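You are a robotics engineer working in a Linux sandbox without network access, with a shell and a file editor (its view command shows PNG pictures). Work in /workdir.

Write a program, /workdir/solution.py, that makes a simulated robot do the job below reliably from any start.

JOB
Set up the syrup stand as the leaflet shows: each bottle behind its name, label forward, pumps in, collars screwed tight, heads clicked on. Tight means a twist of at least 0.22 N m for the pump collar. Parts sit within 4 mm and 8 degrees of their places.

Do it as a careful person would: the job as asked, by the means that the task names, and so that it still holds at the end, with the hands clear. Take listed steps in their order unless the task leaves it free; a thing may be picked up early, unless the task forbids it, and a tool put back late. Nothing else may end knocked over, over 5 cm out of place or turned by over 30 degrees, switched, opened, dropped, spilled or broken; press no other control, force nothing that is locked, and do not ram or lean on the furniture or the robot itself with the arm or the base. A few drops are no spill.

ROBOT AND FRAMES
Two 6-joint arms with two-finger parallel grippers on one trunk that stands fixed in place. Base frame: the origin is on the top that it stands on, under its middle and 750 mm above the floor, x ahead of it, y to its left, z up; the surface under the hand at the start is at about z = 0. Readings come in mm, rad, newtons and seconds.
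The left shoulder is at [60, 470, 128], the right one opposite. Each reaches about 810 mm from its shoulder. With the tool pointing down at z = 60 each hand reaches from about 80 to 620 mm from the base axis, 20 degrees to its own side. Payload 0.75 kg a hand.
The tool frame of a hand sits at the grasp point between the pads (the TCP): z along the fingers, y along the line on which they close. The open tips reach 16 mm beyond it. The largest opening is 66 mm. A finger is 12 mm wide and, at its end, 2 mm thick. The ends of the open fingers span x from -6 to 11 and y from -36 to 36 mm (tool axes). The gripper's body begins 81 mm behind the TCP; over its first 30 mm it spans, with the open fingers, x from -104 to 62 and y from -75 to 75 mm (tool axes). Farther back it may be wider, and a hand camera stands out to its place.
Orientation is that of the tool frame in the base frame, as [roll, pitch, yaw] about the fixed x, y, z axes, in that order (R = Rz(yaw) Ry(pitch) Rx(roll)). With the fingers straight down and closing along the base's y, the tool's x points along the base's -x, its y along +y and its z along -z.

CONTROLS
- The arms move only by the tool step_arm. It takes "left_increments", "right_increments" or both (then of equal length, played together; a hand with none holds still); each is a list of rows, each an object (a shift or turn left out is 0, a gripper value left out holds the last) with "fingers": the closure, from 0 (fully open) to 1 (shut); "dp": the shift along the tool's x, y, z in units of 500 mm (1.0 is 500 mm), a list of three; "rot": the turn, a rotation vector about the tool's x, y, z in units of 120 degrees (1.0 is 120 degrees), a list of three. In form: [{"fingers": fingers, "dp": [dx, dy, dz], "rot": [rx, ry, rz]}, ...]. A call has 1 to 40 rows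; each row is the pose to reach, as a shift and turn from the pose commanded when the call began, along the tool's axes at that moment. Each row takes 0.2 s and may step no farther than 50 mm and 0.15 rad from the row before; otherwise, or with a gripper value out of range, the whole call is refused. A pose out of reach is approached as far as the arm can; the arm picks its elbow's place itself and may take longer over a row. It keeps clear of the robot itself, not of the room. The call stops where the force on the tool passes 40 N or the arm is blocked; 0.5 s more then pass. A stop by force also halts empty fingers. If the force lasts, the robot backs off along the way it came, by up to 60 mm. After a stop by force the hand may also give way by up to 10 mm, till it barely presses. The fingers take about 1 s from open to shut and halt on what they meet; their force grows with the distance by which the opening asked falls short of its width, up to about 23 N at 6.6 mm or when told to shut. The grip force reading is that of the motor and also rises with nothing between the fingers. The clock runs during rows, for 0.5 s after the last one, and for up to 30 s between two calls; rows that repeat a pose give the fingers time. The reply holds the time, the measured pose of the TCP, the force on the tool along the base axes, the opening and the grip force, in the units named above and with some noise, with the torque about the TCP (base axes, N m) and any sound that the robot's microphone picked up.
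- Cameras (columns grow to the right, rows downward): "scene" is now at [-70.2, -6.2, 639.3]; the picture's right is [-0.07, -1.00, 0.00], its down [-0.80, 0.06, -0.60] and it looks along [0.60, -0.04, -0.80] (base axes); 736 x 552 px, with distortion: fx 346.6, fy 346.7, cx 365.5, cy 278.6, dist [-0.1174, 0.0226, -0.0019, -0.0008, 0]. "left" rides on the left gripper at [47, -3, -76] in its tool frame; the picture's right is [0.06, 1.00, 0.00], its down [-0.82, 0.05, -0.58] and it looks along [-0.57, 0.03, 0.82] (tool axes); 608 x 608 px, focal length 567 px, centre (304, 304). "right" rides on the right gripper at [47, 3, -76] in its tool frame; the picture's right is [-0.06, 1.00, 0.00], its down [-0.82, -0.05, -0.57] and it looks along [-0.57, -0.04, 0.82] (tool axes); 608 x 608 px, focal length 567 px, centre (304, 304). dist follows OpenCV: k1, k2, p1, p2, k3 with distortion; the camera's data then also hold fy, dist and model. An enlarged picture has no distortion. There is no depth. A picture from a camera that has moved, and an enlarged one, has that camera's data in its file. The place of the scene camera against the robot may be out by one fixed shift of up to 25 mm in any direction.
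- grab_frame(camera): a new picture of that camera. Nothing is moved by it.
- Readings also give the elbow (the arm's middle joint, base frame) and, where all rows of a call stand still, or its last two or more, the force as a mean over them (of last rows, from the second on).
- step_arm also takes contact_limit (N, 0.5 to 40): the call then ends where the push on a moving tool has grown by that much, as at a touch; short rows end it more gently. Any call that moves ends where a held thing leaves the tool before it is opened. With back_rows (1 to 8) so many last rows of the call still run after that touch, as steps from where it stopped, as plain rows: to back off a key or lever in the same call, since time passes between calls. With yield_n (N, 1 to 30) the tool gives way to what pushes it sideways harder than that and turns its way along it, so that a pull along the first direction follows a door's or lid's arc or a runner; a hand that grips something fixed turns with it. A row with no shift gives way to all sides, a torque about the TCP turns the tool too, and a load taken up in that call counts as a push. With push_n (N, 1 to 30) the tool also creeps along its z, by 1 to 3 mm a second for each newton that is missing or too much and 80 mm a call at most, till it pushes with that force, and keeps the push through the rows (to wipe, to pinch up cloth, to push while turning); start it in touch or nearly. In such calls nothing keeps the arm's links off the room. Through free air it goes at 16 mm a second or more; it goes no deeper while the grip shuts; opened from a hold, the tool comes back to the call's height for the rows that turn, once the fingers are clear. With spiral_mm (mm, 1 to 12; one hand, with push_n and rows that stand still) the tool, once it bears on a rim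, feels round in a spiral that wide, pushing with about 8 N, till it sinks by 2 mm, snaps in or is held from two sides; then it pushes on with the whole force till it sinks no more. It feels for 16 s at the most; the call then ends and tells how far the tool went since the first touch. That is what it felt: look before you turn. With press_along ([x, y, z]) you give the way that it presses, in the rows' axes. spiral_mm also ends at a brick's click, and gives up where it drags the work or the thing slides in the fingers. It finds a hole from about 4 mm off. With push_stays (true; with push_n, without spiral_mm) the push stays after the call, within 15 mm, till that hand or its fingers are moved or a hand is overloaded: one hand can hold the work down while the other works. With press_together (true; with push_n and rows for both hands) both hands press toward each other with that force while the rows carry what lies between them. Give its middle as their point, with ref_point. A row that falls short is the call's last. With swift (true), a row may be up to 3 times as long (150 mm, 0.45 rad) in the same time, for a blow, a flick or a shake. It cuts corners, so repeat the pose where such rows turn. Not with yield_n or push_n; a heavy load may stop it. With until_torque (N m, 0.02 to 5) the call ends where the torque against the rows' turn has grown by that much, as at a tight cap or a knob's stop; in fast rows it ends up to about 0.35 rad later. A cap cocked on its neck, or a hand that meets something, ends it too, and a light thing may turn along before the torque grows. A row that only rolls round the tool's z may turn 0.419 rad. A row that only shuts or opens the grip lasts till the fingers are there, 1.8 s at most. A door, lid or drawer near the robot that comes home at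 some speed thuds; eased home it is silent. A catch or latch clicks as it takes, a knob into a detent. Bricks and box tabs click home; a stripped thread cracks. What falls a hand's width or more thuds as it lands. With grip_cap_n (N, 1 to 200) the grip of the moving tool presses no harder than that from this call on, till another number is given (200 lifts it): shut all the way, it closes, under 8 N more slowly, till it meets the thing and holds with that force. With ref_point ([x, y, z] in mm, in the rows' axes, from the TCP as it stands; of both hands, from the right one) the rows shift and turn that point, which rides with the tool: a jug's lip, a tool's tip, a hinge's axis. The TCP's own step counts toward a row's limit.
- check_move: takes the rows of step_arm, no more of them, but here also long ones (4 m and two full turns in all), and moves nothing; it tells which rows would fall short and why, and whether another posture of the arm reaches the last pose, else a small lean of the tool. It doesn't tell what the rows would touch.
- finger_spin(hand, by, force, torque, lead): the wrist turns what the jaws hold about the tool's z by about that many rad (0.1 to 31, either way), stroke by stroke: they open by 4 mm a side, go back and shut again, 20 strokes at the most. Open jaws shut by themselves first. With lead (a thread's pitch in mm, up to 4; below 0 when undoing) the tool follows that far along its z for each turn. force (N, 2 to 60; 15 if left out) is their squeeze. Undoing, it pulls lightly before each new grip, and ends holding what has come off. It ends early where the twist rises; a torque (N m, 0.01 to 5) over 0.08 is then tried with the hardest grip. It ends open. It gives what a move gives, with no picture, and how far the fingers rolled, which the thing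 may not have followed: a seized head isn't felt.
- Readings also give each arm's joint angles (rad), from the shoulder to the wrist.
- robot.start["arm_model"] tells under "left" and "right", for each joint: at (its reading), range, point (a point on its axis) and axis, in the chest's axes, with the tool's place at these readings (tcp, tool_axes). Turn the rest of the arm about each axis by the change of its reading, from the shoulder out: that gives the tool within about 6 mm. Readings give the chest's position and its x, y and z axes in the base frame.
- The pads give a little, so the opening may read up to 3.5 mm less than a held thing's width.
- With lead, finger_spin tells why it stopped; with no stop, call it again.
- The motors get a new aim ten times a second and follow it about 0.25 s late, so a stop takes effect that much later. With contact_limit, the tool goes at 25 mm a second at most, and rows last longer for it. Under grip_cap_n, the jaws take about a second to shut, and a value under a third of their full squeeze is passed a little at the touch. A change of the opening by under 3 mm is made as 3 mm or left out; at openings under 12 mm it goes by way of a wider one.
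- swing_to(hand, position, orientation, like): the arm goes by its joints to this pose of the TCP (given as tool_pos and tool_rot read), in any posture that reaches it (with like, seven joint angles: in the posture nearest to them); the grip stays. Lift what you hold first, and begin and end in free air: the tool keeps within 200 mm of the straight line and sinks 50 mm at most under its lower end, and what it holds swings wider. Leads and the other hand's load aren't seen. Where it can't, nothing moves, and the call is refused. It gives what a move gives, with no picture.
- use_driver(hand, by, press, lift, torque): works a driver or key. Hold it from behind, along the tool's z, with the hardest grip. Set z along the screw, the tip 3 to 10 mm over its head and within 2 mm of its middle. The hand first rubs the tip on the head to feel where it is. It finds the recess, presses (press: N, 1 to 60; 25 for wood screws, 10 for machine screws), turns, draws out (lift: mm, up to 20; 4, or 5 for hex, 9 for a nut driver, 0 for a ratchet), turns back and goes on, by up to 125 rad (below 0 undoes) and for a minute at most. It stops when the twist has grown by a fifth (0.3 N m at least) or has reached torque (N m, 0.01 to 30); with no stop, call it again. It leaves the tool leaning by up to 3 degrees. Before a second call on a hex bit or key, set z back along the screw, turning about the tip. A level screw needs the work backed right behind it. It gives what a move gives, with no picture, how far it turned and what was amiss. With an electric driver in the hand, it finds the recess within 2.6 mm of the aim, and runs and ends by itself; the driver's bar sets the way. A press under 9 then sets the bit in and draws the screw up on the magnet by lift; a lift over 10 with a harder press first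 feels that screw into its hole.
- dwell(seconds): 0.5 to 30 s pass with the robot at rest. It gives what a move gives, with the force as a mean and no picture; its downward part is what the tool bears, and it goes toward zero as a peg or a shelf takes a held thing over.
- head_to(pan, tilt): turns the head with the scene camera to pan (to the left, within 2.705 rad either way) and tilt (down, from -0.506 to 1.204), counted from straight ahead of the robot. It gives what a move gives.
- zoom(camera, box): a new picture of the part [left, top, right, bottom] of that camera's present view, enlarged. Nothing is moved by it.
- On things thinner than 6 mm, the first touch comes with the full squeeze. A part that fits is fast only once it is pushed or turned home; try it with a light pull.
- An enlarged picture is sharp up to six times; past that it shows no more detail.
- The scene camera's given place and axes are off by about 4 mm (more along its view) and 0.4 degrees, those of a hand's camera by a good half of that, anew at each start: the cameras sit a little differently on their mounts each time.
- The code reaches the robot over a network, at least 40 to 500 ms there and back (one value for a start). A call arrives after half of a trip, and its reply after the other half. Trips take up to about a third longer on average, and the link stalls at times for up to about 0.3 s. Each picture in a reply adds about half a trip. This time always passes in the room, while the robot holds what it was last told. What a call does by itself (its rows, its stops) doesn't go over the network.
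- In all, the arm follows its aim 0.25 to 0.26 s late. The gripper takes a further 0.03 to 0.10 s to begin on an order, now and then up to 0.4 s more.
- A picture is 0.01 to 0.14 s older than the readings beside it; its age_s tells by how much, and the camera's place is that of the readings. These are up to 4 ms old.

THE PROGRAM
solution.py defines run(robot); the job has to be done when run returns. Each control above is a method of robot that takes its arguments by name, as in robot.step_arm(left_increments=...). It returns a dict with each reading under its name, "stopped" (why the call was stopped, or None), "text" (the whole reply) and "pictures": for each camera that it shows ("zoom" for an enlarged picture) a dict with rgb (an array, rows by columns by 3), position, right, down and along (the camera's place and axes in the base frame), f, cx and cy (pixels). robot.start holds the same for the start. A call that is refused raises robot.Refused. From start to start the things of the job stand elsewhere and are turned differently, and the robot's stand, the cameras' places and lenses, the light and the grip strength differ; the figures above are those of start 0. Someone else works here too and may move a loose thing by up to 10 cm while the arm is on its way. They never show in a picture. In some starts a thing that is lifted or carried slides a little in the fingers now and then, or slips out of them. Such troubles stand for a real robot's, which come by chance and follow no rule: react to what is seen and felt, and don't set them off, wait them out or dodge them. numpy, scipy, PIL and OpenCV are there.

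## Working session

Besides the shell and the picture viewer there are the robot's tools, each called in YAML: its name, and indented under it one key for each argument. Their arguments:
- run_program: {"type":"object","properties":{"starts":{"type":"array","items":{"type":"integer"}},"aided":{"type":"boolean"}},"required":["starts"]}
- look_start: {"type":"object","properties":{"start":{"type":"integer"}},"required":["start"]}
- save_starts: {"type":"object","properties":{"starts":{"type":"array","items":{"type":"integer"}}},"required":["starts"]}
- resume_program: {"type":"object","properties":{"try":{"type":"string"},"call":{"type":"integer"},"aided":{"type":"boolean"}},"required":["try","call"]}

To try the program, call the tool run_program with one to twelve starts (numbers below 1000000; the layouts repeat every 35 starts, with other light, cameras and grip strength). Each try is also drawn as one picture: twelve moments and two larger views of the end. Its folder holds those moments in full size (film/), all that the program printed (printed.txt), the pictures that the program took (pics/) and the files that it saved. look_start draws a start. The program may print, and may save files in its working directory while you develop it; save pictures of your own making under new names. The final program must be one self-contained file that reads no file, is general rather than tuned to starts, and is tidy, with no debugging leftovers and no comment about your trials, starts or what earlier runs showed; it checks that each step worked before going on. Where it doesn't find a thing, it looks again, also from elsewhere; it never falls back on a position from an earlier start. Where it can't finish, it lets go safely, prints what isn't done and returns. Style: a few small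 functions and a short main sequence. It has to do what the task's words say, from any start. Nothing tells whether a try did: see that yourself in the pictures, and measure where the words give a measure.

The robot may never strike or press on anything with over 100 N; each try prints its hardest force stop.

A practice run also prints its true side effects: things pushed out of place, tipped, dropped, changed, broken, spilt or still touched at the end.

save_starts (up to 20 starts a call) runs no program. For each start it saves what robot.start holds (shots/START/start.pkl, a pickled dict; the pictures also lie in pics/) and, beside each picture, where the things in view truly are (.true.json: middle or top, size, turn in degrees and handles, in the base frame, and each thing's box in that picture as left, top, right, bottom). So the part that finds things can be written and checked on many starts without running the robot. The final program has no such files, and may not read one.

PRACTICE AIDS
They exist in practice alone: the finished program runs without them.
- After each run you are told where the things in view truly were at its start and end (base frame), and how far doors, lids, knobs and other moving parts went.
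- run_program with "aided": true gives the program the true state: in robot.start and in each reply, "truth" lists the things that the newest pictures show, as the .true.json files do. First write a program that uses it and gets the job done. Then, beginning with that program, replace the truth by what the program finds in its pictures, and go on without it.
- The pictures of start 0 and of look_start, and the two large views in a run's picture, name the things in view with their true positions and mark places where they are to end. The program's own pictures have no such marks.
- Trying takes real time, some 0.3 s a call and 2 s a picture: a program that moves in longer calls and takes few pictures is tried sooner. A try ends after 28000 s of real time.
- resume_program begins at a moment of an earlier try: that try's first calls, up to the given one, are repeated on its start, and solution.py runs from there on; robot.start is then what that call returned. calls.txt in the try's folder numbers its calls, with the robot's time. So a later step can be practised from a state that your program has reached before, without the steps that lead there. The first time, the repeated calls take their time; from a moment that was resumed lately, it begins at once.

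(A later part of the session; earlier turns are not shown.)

```bash
cd /workdir && cat -n src/f_job.py
```

```text
     1	
     2	
     3	# ---------------------------------------------------------------- handling
     4	
     5	def sight(cell, arm, thing, sigmas):
     6	    """Correct a thing's pose by a look from the hand; forget a loose one that is not there."""
     7	    pose, support = cell.locate(arm.look(), thing, sigmas)
     8	    if support < thing.kind.least:
     9	        if thing.kind is not PUMP and thing in cell.loose(thing.kind):
    10	            cell.things.remove(thing)
    11	            cell.mistaken.append(thing)
    12	        raise Trouble(f"a {thing.kind.name} is not where it should be")
    13	    thing.pose = pose
    14	
    15	
    16	def refit(cell, arm, view, near, far):
    17	    """Correct how the hand holds its part: by a little, or by more if that matches the view clearly better."""
    18	    little, more = (cell.locate(view, arm.load, sigmas, arm.tool()) for sigmas in (near, far))
    19	    pose, support = more if more[1] > little[1] + 0.05 else little
    20	    if support > 0.45:
    21	        arm.load.pose, arm.held = pose, inv(arm.tool()) @ pose
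    22	
    23	
    24	def gauge(cell, arm):
    25	    """Check that the hand still holds its part and measure how, since it may have slid; gives the picture."""
    26	    if not arm.holds(arm.load.kind):
    27	        raise Trouble(f"a {arm.load.kind.name} has slipped from the fingers")
    28	    view = arm.look()
    29	    if arm.load.kind is BOTTLE:  # its foot is out of the hand camera's sight
    30	        refit(cell, arm, cell.close_up(arm.load), (1.5, 1.5, 1.5, 1, 1.5, 1.5), (3, 1.5, 4, 1, 6, 3))
    31	        refit(cell, arm, view, (1.5, 1, 1.5, 0.3, 0.3, 1), (4, 1.5, 5, 0.3, 0.3, 2))
    32	    else:
    33	        refit(cell, arm, view, (1.5, 1, 1.5, 1, 1, 2), (4, 1.5, 5, 1.5, 7, 5))
    34	    return view
    35	
    36	
    37	def close_in(cell, arm, thing, grasp):
    38	    """From just above, bring the open fingers round a thing."""
    39	    sight(cell, arm, thing, (4, 4, 2, FIXED, FIXED, 4))
    40	    arm.move(thing.pose @ grasp @ upright(z=-27), 10)
    41	    arm.creep(thing.pose @ grasp, 10)
    42	    if norm((thing.pose @ grasp - arm.tool())[:3, 3]) > 7:
    43	        raise Trouble(f"the fingers met something on their way to a {thing.kind.name}")
    44	    sight(cell, arm, thing, (1.5, 1.5, 1, FIXED, FIXED, 2))
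    45	    arm.settle(thing.pose @ grasp)
    46	
    47	
    48	def pick(cell, thing, goal):
    49	    """Lift a part with the hand and grasp that suit its goal; gives the arm."""
    50	    cost, arm, come, hold = cell.plan(thing, thing.pose, goal)
    51	    if cost > BLOCKED:
    52	        raise Trouble(f"a {thing.kind.name} is out of reach")
    53	    thing.tried.append((arm, come))
    54	    arm.grip(thing.kind.opening, grip_cap_n=200)
    55	    cell.travel(arm, thing.pose @ come @ upright(z=-HOVER))
    56	    close_in(cell, arm, thing, come)
    57	    held = inv(arm.tool()) @ thing.pose @ come @ inv(hold)
    58	    arm.grip(0)
    59	    if not arm.holds(thing.kind):
    60	        raise Trouble(f"the fingers missed a {thing.kind.name}")
    61	    arm.load, arm.origin = thing, thing.pose
    62	    arm.held = upright(y=-apply(held, [0, 0, thing.kind.grip])[1]) @ held
    63	    arm.move(raised(arm.tool(), thing.kind.stages[0]), 15)
    64	    if not arm.holds(thing.kind):
    65	        raise Trouble(f"a {thing.kind.name} has slipped from the fingers")
    66	    return arm
    67	
    68	
    69	def take_aim(cell, arm, base, shift):
    70	    """Look at the held part and at what it goes onto; gives how far that is off, or `shift` if it does not show."""
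    71	    view = gauge(cell, arm)
    72	    pose, support = cell.locate(view, base, (1.5, 1.5, 1, FIXED, FIXED, 0.3)) if base else (None, 0)
    73	    return (pose - base.pose)[:3, 3] if support > 0.68 else shift
    74	
    75	
    76	def lower(cell, arm, goal, base):
    77	    """Line the held part up by eye and lower it till it is home; gives its pose there."""
    78	    kind = arm.load.kind
    79	    shift = take_aim(cell, arm, base, np.zeros(3))
    80	    over = lambda height: frame(shift + (0, 0, height)) @ goal @ inv(arm.held)
    81	    arm.move(over(kind.stages[0]), 15)
    82	    for force in (3, 5, 8):
    83	        arm.move(over(kind.stages[1]), 10)
    84	        shift = take_aim(cell, arm, base, shift)
    85	        arm.creep(over(-4), min(kind.stages[1] / 5, 10), force)
    86	        gauge(cell, arm)
    87	        if (arm.tool() - over(0))[2, 3] < (kind.slack if base else 12):
    88	            return frame(shift) @ goal
    89	    raise Trouble(f"a {kind.name} does not go home")
    90	
    91	
    92	def place(cell, arm, goal, base=None):
    93	    """Put the held part at `goal` and let go; `base` is the thing that it goes into or onto."""
    94	    thing, kind = arm.load, arm.load.kind
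    95	    if len(kind.yaws) == 1:
    96	        turns = np.array([upright(yaw=yaw) for yaw in YAWS])
    97	        cost = cell.site_cost(arm, kind, goal, turns @ inv(arm.held))
    98	        goal = goal @ turns[np.argmin(cost + 0.03 * np.abs(wrap(YAWS + yaw_of(goal) - yaw_of(thing.pose))))]
    99	    T = raised(goal, kind.stages[0]) @ inv(arm.held)
   100	    if base and kind in (COLLAR, HEAD):  # the part would hide its base
   101	        aside = arm.aimed(T, np.r_[goal[:2, 3], 165], 22)
   102	        T = aside if cell.cost(arm, aside[None], arm.opening, loaded=True)[0] < 60 else T
   103	    cell.travel(arm, T)
   104	    if base and cell.track(cell.stand):
   105	        raise Trouble("the stand has been shifted")
   106	    thing.pose = lower(cell, arm, goal, base)
   107	    thing.tried, arm.load = [], None
   108	    arm.grip(kind.opening)
   109	    arm.move(arm.tool() @ upright(z=-HOVER), 15)
   110	
   111	
   112	def ease(cell, thing, goal, direct):
   113	    """Set a part down elsewhere first if that makes its way much easier than `direct`."""
   114	    if direct > 90:
   115	        cost, site = cell.halfway(thing, goal)
   116	        if cost + 50 < direct:
   117	            place(cell, pick(cell, thing, site), site)
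   118	
   119	
   120	def put_on(cell, thing, slot):
   121	    """Bring a part to its place in a slot and check that it sits there."""
   122	    goal, base = cell.seat(slot, thing.kind.seat), (slot.parts or [cell.stand])[-1]
   123	    if slot.parts:
   124	        goal[:2, 3] = base.pose[:2, 3]
   125	    if thing.kind is not PUMP:
   126	        ease(cell, thing, goal, cell.plan(thing, thing.pose, goal)[0])
   127	    arm = pick(cell, thing, goal)
   128	    place(cell, arm, goal, base)
   129	    sight(cell, arm, thing, (1.5, 1.5, 2.5, 1, 1, 4))
   130	    if thing.pose[2, 3] > goal[2, 3] + 4 or apart(thing.pose, goal) > 5:
   131	        raise Trouble(f"a {thing.kind.name} does not sit right")
   132	    thing.pose = upright(*thing.pose[:2, 3], goal[2, 3], yaw_of(thing.pose))
   133	    slot.parts.append(thing)
   134	
   135	
   136	def recover(cell):
   137	    """Put back what a hand still holds, and draw the hands clear."""
   138	    for arm in cell.arms:
   139	        if arm.load and not arm.holds(arm.load.kind):
   140	            cell.things.remove(arm.load)
   141	            arm.load = None
   142	        if arm.load:
   143	            place(cell, arm, arm.origin)
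   144	        elif arm.tool()[2, 3] < CRUISE:
   145	            arm.grip(max(arm.opening + 12, 40) if arm.opening < 36 else arm.opening, grip_cap_n=200)
   146	            arm.move(at_least(arm.tool(), CRUISE), 15)
   147	
   148	
   149	# ---------------------------------------------------------------- the steps of the leaflet
   150	
   151	def turn_to_label(cell, bottle):
   152	    """Look at a bottle's faces till it is clear which has the label; its x then points that way."""
   153	    cell.read_faces(cell.close_up(bottle), bottle)
   154	    for yaw in sorted(range(0, 360, 90), key=lambda yaw: -abs(wrap(yaw_of(bottle.pose) + yaw))):
   155	        if not any(bottle.faces.values()) and len(bottle.faces) < 3 and yaw not in bottle.faces:
   156	            if view := cell.observe(apply(bottle.pose, [0, 0, 70]), yaw_of(bottle.pose) + yaw + 180, 15):
   157	                cell.read_faces(view, bottle)
   158	    yaw = max(range(0, 360, 90), key=lambda yaw: bottle.faces.get(yaw, 0.5))
   159	    bottle.pose = bottle.pose @ upright(yaw=yaw)
   160	    bottle.faces = {(face - yaw) % 360: score for face, score in bottle.faces.items()}
   161	
   162	
   163	def make_room(cell, slot):
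   164	    """Move out the small parts that will be hemmed in once a bottle stands in this slot."""
   165	    for thing in cell.loose(COLLAR) + cell.loose(HEAD):
   166	        if apart(thing.pose, cell.seat(slot)) < 150:
   167	            goal = cell.seat(cell.slots[1], thing.kind.seat)
   168	            now = cell.plan(thing, thing.pose, goal)[0]
   169	            cell.things.append(Thing(BOTTLE, cell.seat(slot)))
   170	            later = cell.plan(thing, thing.pose, goal)[0]
   171	            cell.things.pop()
   172	            if later > now + 60:
   173	                ease(cell, thing, goal, later)
   174	
   175	
   176	def set_bottle(cell, slot):
   177	    make_room(cell, slot)
   178	    bottles, slots = cell.seek(BOTTLE), [s for s in cell.slots if not s.parts]
   179	    pairs = linear_sum_assignment([[abs(wrap(s.hue - b.hue)) for b in bottles] for s in slots])
   180	    bottle = {slots[i]: bottles[j] for i, j in zip(*pairs)}.get(slot)
   181	    if not bottle:
   182	        raise Trouble("a bottle is not to be found")
   183	    turn_to_label(cell, bottle)
   184	    put_on(cell, bottle, slot)
   185	    cell.survey()
   186	    bottle.faces = {}
   187	    cell.read_faces(cell.close_up(bottle), bottle)
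   188	    if not bottle.faces.get(0, True):
   189	        slot.parts.remove(bottle)
   190	        raise Trouble("a label does not face forward")
   191	
   192	
   193	def easiest(cell, kind, slot):
   194	    """The loose part that lies on the slot already, or else the one that is easiest to bring there."""
   195	    goal = cell.seat(slot, kind.seat)
   196	    return min(cell.seek(kind), key=lambda t: (apart(t.pose, goal) > 30, cell.plan(t, t.pose, goal)[0]))
   197	
   198	
   199	def set_pump(cell, slot):
   200	    put_on(cell, easiest(cell, PUMP, slot), slot)
   201	
   202	
   203	def set_collar(cell, slot):
   204	    put_on(cell, easiest(cell, COLLAR, slot), slot)
   205	
   206	
   207	def tighten(arm):
   208	    """Turn on in small steps with the full grip; tells whether the twist rose well over what is asked."""
   209	    arm.roll(0.06)
   210	    friction = arm.twist
   211	    arm.grip(0, grip_cap_n=200)
   212	    for _ in range(16):
   213	        arm.roll(0.05)
   214	        if arm.twist - friction > 0.33:
   215	            return True
   216	    return False
   217	
   218	
   219	def come_over(cell, thing, grasps, opening):
   220	    """Bring a hand over a part in the stand, in the first of the grasps that it reaches well; gives both."""
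   221	    options = []
   222	    for arm, (rank, grasp) in product(cell.arms, enumerate(grasps)):
   223	        grasp = upright(yaw=arm.bearing(thing.pose) - yaw_of(thing.pose)) @ grasp
   224	        T = thing.pose @ grasp @ upright(z=-HOVER)
   225	        options.append((cell.cost(arm, T[None], opening, [thing])[0] + 15 * rank, arm, grasp, T))
   226	    _, arm, grasp, T = min(options, key=lambda option: option[0])
   227	    arm.grip(opening, grip_cap_n=200)
   228	    cell.travel(arm, T)
   229	    return arm, grasp
   230	
   231	
   232	def screw(cell, slot):
   233	    """Run a collar down stroke by stroke with a light grip, then tighten it."""
   234	    collar, snug, straight = slot.parts[2], False, hand_pose([0, 0, COLLAR.grip + 8], 0)
   235	    arm, grasp = come_over(cell, collar, [straight], COLLAR.opening)
   236	    close_in(cell, arm, collar, grasp)
   237	    for _ in range(9):
   238	        arm.roll((-1 if snug else -2.7) - arm.q[5])
   239	        sight(cell, arm, collar, (1.5, 1.5, 2.5, FIXED, FIXED, FIXED))
   240	        arm.settle(upright(*collar.pose[:3, 3], yaw_of(arm.tool() @ DOWN)) @ straight)
   241	        if snug and tighten(arm):
   242	            break
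   243	        arm.grip(0, grip_cap_n=10)
   244	        snug = bool(arm.roll(2.7 - arm.q[5], push_n=3, until_torque=0.1)["stopped"])
   245	        arm.grip(COLLAR.opening)
   246	    else:
   247	        raise Trouble("a collar does not get tight")
   248	    arm.grip(COLLAR.opening)
   249	    arm.move(raised(arm.tool(), HOVER), 15)
   250	    sight(cell, arm, collar, (1.5, 1.5, 2.5, FIXED, FIXED, FIXED))
   251	    if collar.pose[2, 3] - cell.seat(slot, TIGHT)[2, 3] > 3.5:
   252	        raise Trouble("a collar is stuck before it is down")
   253	    collar.pose[2, 3] = cell.seat(slot, TIGHT)[2, 3]
   254	
   255	
   256	def set_head(cell, slot):
   257	    put_on(cell, easiest(cell, HEAD, slot), slot)
   258	
   259	
   260	def click(cell, slot):
   261	    """Check that a head points forward and press it home with the shut fingertips."""
   262	    head, home = slot.parts[3], cell.seat(slot, CLICKED)
   263	    tips = [hand_pose([0, 0, 20], 0, tilt) @ upright(-0.3 * tilt, 0, -18) for tilt in (0, 10, 20)]
   264	    arm, grasp = come_over(cell, head, tips, 50)
   265	    sight(cell, arm, head, (2, 2, 2, FIXED, FIXED, 9))
   266	    if abs(wrap(yaw_of(head.pose) - yaw_of(home))) > 4.5:
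   267	        slot.parts.pop()
   268	        raise Trouble("a head does not point forward")
   269	    arm.grip(0)
   270	    arm.move(raised(head.pose @ grasp, 14), 10)
   271	    snapped = arm.creep(raised(head.pose @ grasp, -24), 3.5, 27)
   272	    arm.move(raised(head.pose @ grasp, 25), 12)
   273	    arm.grip(HEAD.opening)
   274	    head.pose = raised(head.pose, home[2, 3] - head.pose[2, 3] + 2)
   275	    sight(cell, arm, head, (2, 2, 3, FIXED, FIXED, 4))
   276	    if not snapped and head.pose[2, 3] > home[2, 3] + 2.5:
   277	        raise Trouble("a head does not click")
   278	
   279	
   280	STEPS = {"bottle in": set_bottle, "pump in": set_pump, "collar on": set_collar, "collar tight": screw,
   281	         "head on": set_head, "head clicked": click}
   282	FIRST_STEP = 0, 1, 2, 4, 6  # the step that puts on the first, the second, ... part
   283	
   284	
   285	def work(cell):
   286	    """Do each step for all three slots; after a mishap, clear up, look round and try again."""
   287	    failures, upset = Counter(), False
   288	    while (slot := min(cell.slots, key=lambda s: (s.done, -s.y if s.done else s.y))).done < len(STEPS):
   289	        try:
   290	            if upset:
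   291	                recover(cell)
   292	                cell.survey()
   293	            upset = False
   294	            list(STEPS.values())[slot.done](cell, slot)
   295	            slot.done += 1
   296	        except (Trouble, cell.robot.Refused) as trouble:
   297	            failures[slot, slot.done] += 1
   298	            if failures[slot, slot.done] > 5:
   299	                raise
   300	            print(f"Trying again: {trouble}.")
   301	            upset, slot.done = True, min(slot.done, FIRST_STEP[len(slot.parts)])
   302	
   303	
   304	def run(robot):
   305	    cell = Cell(robot)
   306	    try:
   307	        cell.park()
   308	        cell.find_furniture()
   309	        cell.find_parts()
   310	        for arm in cell.arms:
   311	            cell.calibrate(arm)
   312	        cell.survey()
   313	        work(cell)
   314	    except (Trouble, robot.Refused) as trouble:
   315	        print(f"Stopped: {trouble}. Not done:", [list(STEPS)[slot.done:] for slot in cell.slots])
   316	        with suppress(Trouble, robot.Refused):
   317	            recover(cell)
   318	    with suppress(Trouble, robot.Refused):
   319	        cell.park()
```

```bash
cd /workdir && cat dev/rec.py dev/trace.py dev/resume.py dev/ed.py dev/hv.py; ls dev tmp runs | head -150
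```

```text
import pickle, time, re
np.set_printoptions(suppress=True, linewidth=200, precision=2)
LOG = open('log.txt', 'w', buffering=1)
CALLS = open('moves.txt', 'w', buffering=1)
TRUTH = open('truth.txt', 'w', buffering=1)
def log(*a):
    print(*[np.round(x, 2) if isinstance(x, (float, np.floating)) else x for x in a], file=LOG)
class Rec:
    """dev: records all calls"""
    def __init__(s, robot):
        s.robot, s.start, s.Refused = robot, robot.start, robot.Refused
        s.last = None; s.n = 0; s.clock = 0; s.truth = robot.start.get('truth')
    def __getattr__(s, name):
        def call(**kw):
            s.n += 1
            r = getattr(s.robot, name)(**kw)
            s.last = r; s.clock = r.get('clock', s.clock)
            if r.get('truth') and r.get('pictures'):
                s.truth = r['truth']
                print(s.n, name, s.clock, repr(s.truth), file=TRUTH)
            if 'left_tool_pos' in r:
                for h in ('left','right'):
                    if h+'_increments' in kw: print(s.n,name,h,len(kw[h+'_increments']),r[h+'_tool_pos'],r[h+'_ft_force'],r[h+'_moment'],r[h+'_opening'],r[h+'_gripper_force'],r['stopped'] or '',file=CALLS)
            extra = [l for l in r['text'].split('\n') if l and not l.startswith(('left_', 'right_', 'chest', 'head pan', 'clock', 'left joints', 'right joints', 'stops so far', 'taken', 'truth')) and 'of its own' not in l]
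            if extra and name != 'check_move': log('      [%d %s t=%.0f]' % (s.n, name, s.clock), ' | '.join(extra).replace('the force on the tool changed by as much as was asked','CONTACT').split('; the commanded')[0][:160], 'SNAP' if 'snap' in r['text'] else '', re.findall('heard.*', r['text']) or '')
            return r
        return call
def overlay(v, items, s=1.5, im=None):
    if im is None: im = cv2.resize((255*(v.rgb/255.)**.6).astype(np.uint8), None, fx=s, fy=s, interpolation=cv2.INTER_CUBIC)
    for n, (shape, M) in enumerate(items):
        Q = apply(M, shape.points[shape.outline(inv(M)[:3, 3])])
        for a, b in v.pixels(Q[v.shows(Q)]):
            cv2.circle(im, (int(round(((a+.5)*s-.5)*16)), int(round(((b+.5)*s-.5)*16))), 10, [(255,255,0),(0,255,255),(255,0,255)][n % 3], -1, cv2.LINE_AA, 4)
    return im


import traceback
_ROBOT=[None]; _N=[0]; PROBE=True; DATA=True; _KINDS=[STAND,RACK,LEAFLET,BOTTLE,PUMP,COLLAR,HEAD,ARM_BASE,MAST]
def _p(T): return '(%.1f %.1f %.1f yaw %.0f lean %.1f)'%(*T[:3,3],yaw_of(T),lean_of(T))
def _t(T): return '(%.1f %.1f %.1f yaw %.0f tilt %.0f)'%(*T[:3,3],yaw_of(T@DOWN),lean_of(T@DOWN))
def _at(): return '#%d t%.0f'%(_ROBOT[0].n,_ROBOT[0].clock)
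def _wrap(owner,name,after=None,before=None):
    f=owner[name] if isinstance(owner,dict) else getattr(owner,name)
    def g(*a,**k):
        st=before(*a,**k) if before else None
        r=f(*a,**k)
        if after: after(r,st,*a,**k)
        return r
    if isinstance(owner,dict): owner[name]=g
    else: setattr(owner,name,g)
def _true(thing,pose):
    tr=_ROBOT[0].truth
    if not tr or _OFF[0] is None: return None
    if isinstance(tr,dict): tr=tr.get('things',[])
    n={'bottle':'syrup','pump':'dip pump','collar':'collar','head':'pump head','stand':'syrup stand','rack':'rack'}.get(thing.kind.name,'?')
    c=apply(pose,{'bottle':(0,0,66),'pump':(0,0,-42),'collar':(0,0,9.5),'head':(16.5,0,10)}.get(thing.kind.name,(0,0,17)))-_OFF[0]
    tr=[t for t in tr if t['name'].endswith(n) and 'centre' in t]
    if not tr: return None
    t=min(tr,key=lambda t:norm(t['centre']-c))
    return dict(t,err=(c-t['centre']),dyaw=wrap(yaw_of(pose)-t['yaw']+90),off=_OFF[0])
_OFF=[None]
def _loc(r,st,cell,view,thing,sig,*a):
    fr=sys._getframe(2); names=[]
    while fr and len(names)<4:
        if fr.f_code.co_name not in ('g','<genexpr>','refit'): names.append(fr.f_code.co_name)
        fr=fr.f_back
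    who=names[0]
    if who in ('find','find_parts'): return
    D=inv(thing.pose)@r[0]; scene=view.pose[2,3]>500; t=_true(thing,r[0])
    _N[0]+=1; tag='o%03d_%s'%(_N[0],thing.kind.name)
    if DATA: pickle.dump(dict(png=cv2.imencode('.png',view.rgb)[1] if getattr(view,'tag',None) is None else None,same=getattr(view,'tag',None),f=view.f,centre=view.centre,cam=view.pose,fingers=[T for _,T in view.fingers],blockers=[(next((k.name for k in _KINDS if k.shape is s),None),T) for s,T in view.blockers],prior=thing.pose,pose=r[0],sig=sig,who=who,scene=scene,axes=a[0] if a else None,true=t,sup=r[1]),open(tag+'.pkl','wb'))
    if getattr(view,'tag',None) is None: view.tag=tag
    log('   ',_at(),who,'S' if scene else 'H',tag,_p(r[0]),'moved',(r[0]-thing.pose)[:3,3].round(1),np.degrees(rotvec(D)).round(1),'sup %.2f'%r[1],t and 'ERR %s yaw %.0f TILT %s'%(t['err'].round(1),t['dyaw'] if len(thing.kind.yaws)>1 else 0,t.get('tilt')) or '')
_wrap(Eyes,'locate',_loc)
def _off(r,st,c):
    y=min((-30,-80,-130),key=lambda y:abs(y-c.stand.pose[1,3])); _OFF[0]=np.r_[c.stand.pose[:2,3]-(263,y),0]; log('OFF',_OFF[0])
_wrap(Eyes,'find_furniture',_off)
_wrap(Eyes,'track',lambda r,st,c,t:r and log('   SHIFTED',t.kind.name,_p(t.pose)))
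_wrap(Eyes,'find',lambda r,st,c,kind,*a:log(_at(),'FOUND',kind.name,[(_p(t.pose),round(float(t.quality),2),round(t.hue)) for t in r]))
_wrap(Eyes,'read_faces',lambda r,st,c,v,b:log('   faces',{k:round(float(x),2) for k,x in b.faces.items()}))
_wrap(Eyes,'find_furniture',lambda r,st,c:log('slots',[round(s.hue) for s in c.slots],'stand',_p(c.stand.pose),'sunk',c.sunk))
_wrap(Cell,'travel',lambda r,st,c,arm,T:log('  ',_at(),'travel',arm.name,_t(T)))
_wrap(Cell,'halfway',lambda r,st,c,t,g:log('   halfway',r[0],r[1] is not None and _p(r[1])))
_wrap(Cell,'calibrate',lambda r,st,c,arm:log('CAL',arm.name,arm.error))
_G=globals()
_wrap(_G,'fit',lambda r,st,shape,view,f,x0,*a,**k:len(x0)==18 and log('    cal sup %.2f'%r[2],r[0][:6],r[0][12:15]))
_wrap(_G,'pick',lambda arm,st,c,t,g:log('  ',_at(),'PICKED',t.kind.name,arm.name,'open',arm.opening,'grip pt',apply(arm.held,[0,0,t.kind.grip]).round(1)),lambda c,t,g:log('  ',_at(),'PICK',t.kind.name,_p(t.pose),'cost %.0f'%c.plan(t,t.pose,g)[0]))
_B=[]
_wrap(Arm,'play',lambda r,st,arm,*a,**k:_B.append((arm.tool()[:3,3],arm.bears)))
_wrap(Arm,'creep',lambda r,st,arm,T,*a:log('    ',_at(),'creep',len(_B),'SNAP' if r else '','off',(arm.tool()-T)[:3,3].round(1),'z/F',' '.join('%.1f/%.0f'%(p[2]-T[2,3],b) for p,b in _B[-9:]),'lat',' '.join('%.1f'%norm((p-T[:3,3])[:2]) for p,b in _B[-5:])),lambda *a:_B.clear())
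_wrap(Arm,'settle',lambda r,st,arm,T,*a:log('    ',_at(),'settle',_ROBOT[0].n-st,(arm.tool()-T)[:3,3].round(1)),lambda *a:_ROBOT[0].n)
_wrap(Arm,'roll',lambda r,st,arm,by,**k:log('    ',_at(),'roll %.2f/%.2f twist %.2f z %.1f'%(arm.q[5]-st,by,arm.twist,arm.tool()[2,3])),lambda arm,*a,**k:arm.q[5])
def _state(c):
    ix=c.things.index
    return dict(arms=[(a.shoulder,a.error,a.spread,a.way,a.mount,a.friction) for a in c.arms],things=[(t.kind.name,t.pose,t.quality,t.hue,t.faces) for t in c.things],
        slots=[(s.y,s.hue,[ix(t) for t in s.parts],s.done) for s in c.slots],sunk=c.sunk,stand=ix(c.stand),rack=ix(c.rack),off=_OFF[0],scene=(c.scene.f,c.scene.centre,c.scene.pose,c.scene.rgb.shape))
def _step(k):
    def before(c,slot):
        log('==',_at(),k,slot.y); pickle.dump(_state(c),open('state%04d.pkl'%_ROBOT[0].n,'wb'))
    def after(r,st,c,slot):
        if PROBE: c.locate(c.close_up(slot.parts[-1]),slot.parts[-1],(2,2,3,FIXED,FIXED,6))
    _wrap(STEPS,k,after,before)
for _k in STEPS: _step(_k)
_print=print
def print(*a,**k):
    if 'file' not in k: _print('!!',_at(),*a,file=LOG)
    _print(*a,**k)
_wrap(_G,'gauge',lambda r,st,c,arm:PROBE and arm.load.kind is PUMP and c.locate(c.close_up(arm.load),arm.load,(2,2,2,1.5,1.5,1)))
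import sys
_run=run
def run(robot):
    _ROBOT[0]=Rec(robot)
    try: _run(_ROBOT[0])
    except Exception as e:
        log(traceback.format_exc()); print('CRASH',repr(e)[:200])
    log('END',_at())
"""usage: resume.py runs/xxx call  -> builds solution.py that goes on from that call"""
import sys,base64,glob
s=''.join(open(f).read() for f in sorted(glob.glob('src/*.py'))+['dev/rec.py','dev/trace.py'])
b=base64.b64encode(open('%s/state%04d.pkl'%(sys.argv[1],int(sys.argv[2])),'rb').read()).decode()
s+='''
import base64,types
def _run(robot):
    S=pickle.loads(base64.b64decode(%r)); robot.n=%d
    c=Cell.__new__(Cell); c.robot=robot; c.arms=[]; r=robot.dwell(seconds=0.5)
    for name,v in zip(('left','right'),S['arms']):
        a=Arm.__new__(Arm); a.robot,a.name=robot,name; a.shoulder,a.error,a.spread,a.way,a.mount,a.friction=v; a.load=a.held=a.origin=None; a.read(r); c.arms.append(a)
    K={k.name:k for k in _KINDS}; c.things=[Thing(K[t[0]],*t[1:]) for t in S['things']]
    c.slots=[Slot(y,h,[c.things[i] for i in p],d) for y,h,p,d in S['slots']]; c.sunk=S['sunk']; c.stand=c.things[S['stand']]; c.rack=c.things[S['rack']]; c.mistaken=[]; _OFF[0]=S['off']
    v=View.__new__(View); v.f,v.centre,v.pose,sh=S['scene']; v.rgb=np.zeros(sh,np.uint8); c.scene=v
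    _go(c)
def _go(c):
    work(c); c.park()
'''%(b,int(sys.argv[2]))
if len(sys.argv)>3: s+=open(sys.argv[3]).read()
open('solution.py','w').write(s)
import re
def sub(f,pairs):
    s=open(f).read()
    for a,b in pairs:
        assert a in s,(f,a)
        s=s.replace(a,b)
    open(f,'w').write(s)
def between(f,a,b,new):
    s=open(f).read(); i=s.index(a); j=s.index(b,i) if b else len(s); open(f,'w').write(s[:i]+new+s[j:])
import glob,pickle,sys,time
for f in ('a_geom','b_shapes','c_fit'): exec(open(f'src/{f}.py').read())
exec(open('dev/rec.py').read().replace("open('log.txt', 'w', buffering=1)","sys.stdout").replace("open('moves.txt', 'w', buffering=1)","None").replace("open('truth.txt', 'w', buffering=1)","None"))
KINDS={k.name:k for k in (STAND,RACK,LEAFLET,BOTTLE,PUMP,COLLAR,HEAD,ARM_BASE,MAST)}
def load(f):
    d=pickle.load(open(f,'rb')); c=d['cam']
    if d['png'] is None: d['png']=pickle.load(open(f.rsplit('/',1)[0]+'/'+d['same']+'.pkl','rb'))['png']
    v=View(dict(rgb=cv2.imdecode(d['png'],1),f=d['f'],cx=d['centre'][0]+.5,cy=d['centre'][1]+.5,position=c[:3,3],right=c[:3,0],down=c[:3,1],along=c[:3,2]))
    v.fingers=list(zip(list(FINGERS.values())*2,d['fingers'])); v.blockers=[(KINDS[k].shape,T) for k,T in d['blockers'] if k]
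    d['view']=v; d['file']=f; return d
def loc(d,prior,sig,axes=None,kind=None):
    kind=kind or KINDS[d['file'].split('_')[-1][:-4]]; view=d['view']; pivot=prior@upright(z=kind.grip)
    if axes is not None: pivot[:3,:3]=axes[:3,:3]
    if len(kind.yaws)==1: sig=(*sig[:5],0.01)
    moved=lambda x: pivot@nudge(x)@inv(pivot)@prior
    x,_,s=fit(kind.shape,view,lambda x:inv(view.pose)@moved(x),np.zeros(6),spread_of(sig))
    return moved(x),s
dev:
data.py
e1.py
e10.py
e11.py
e12.py
e13.py
e2.py
e3.py
e4.py
e5.py
e6.py
e7.py
e8.py
e9.py
ed.py
edge0.py
hv.py
kin0.py
meas.py
plan_test.py
rec.py
resume.py
tools.py
trace.py
vis0.py
x0.py

runs:
002_start1
004_start0
005_start0
006_start0
007_start0
007_start1
007_start2
008_start0
009_start0
010_start0
010_start36
011_start0
011_start37
012_start0
013_start18
013_start3
014_start37
015_start37
016_start37
017_start37
018_start37
019_start10
019_start12
019_start15
019_start20
019_start23
019_start25
019_start28
019_start30
019_start4
019_start5
019_start7
019_start9
020_start1
020_start3
021_start1
021_start3
022_start1
022_start22
022_start3
023_start22
023_start3
024_start22
024_start3
025_start3
026_start0
026_start10
026_start22
026_start38
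027_start101
027_start102
027_start70
027_start72
027_start74
027_start76
027_start78
027_start80
027_start81
027_start85
027_start88
027_start92

tmp:
a.png
aim.py
b.png
bot.py
bot2.py
c1.py
c2.py
c3.py
c4.py
cands.pkl
cat.py
chk.py
cm.py
cm2.py
crop.py
edit1.py
edit2.py
f1.py
findtest.py
g.py
g2.py
gstat.py
h.py
hd.py
kp.py
lab.py
lab2.py
leaf.pkl
m0.png
m18.png
m27.png
m9.png
mont.py
moves.py
p1.py
p2.py
p3.py
p4.py
p_a.txt
p_b.txt
patches.pkl
s1.py
s2.py
s3.py
s4.py
s5.py
s6.py
s7.py
s8.py
state.txt
tau.py
tau2.py
tunehead.py
v1.py
v2.py
world.pkl
```

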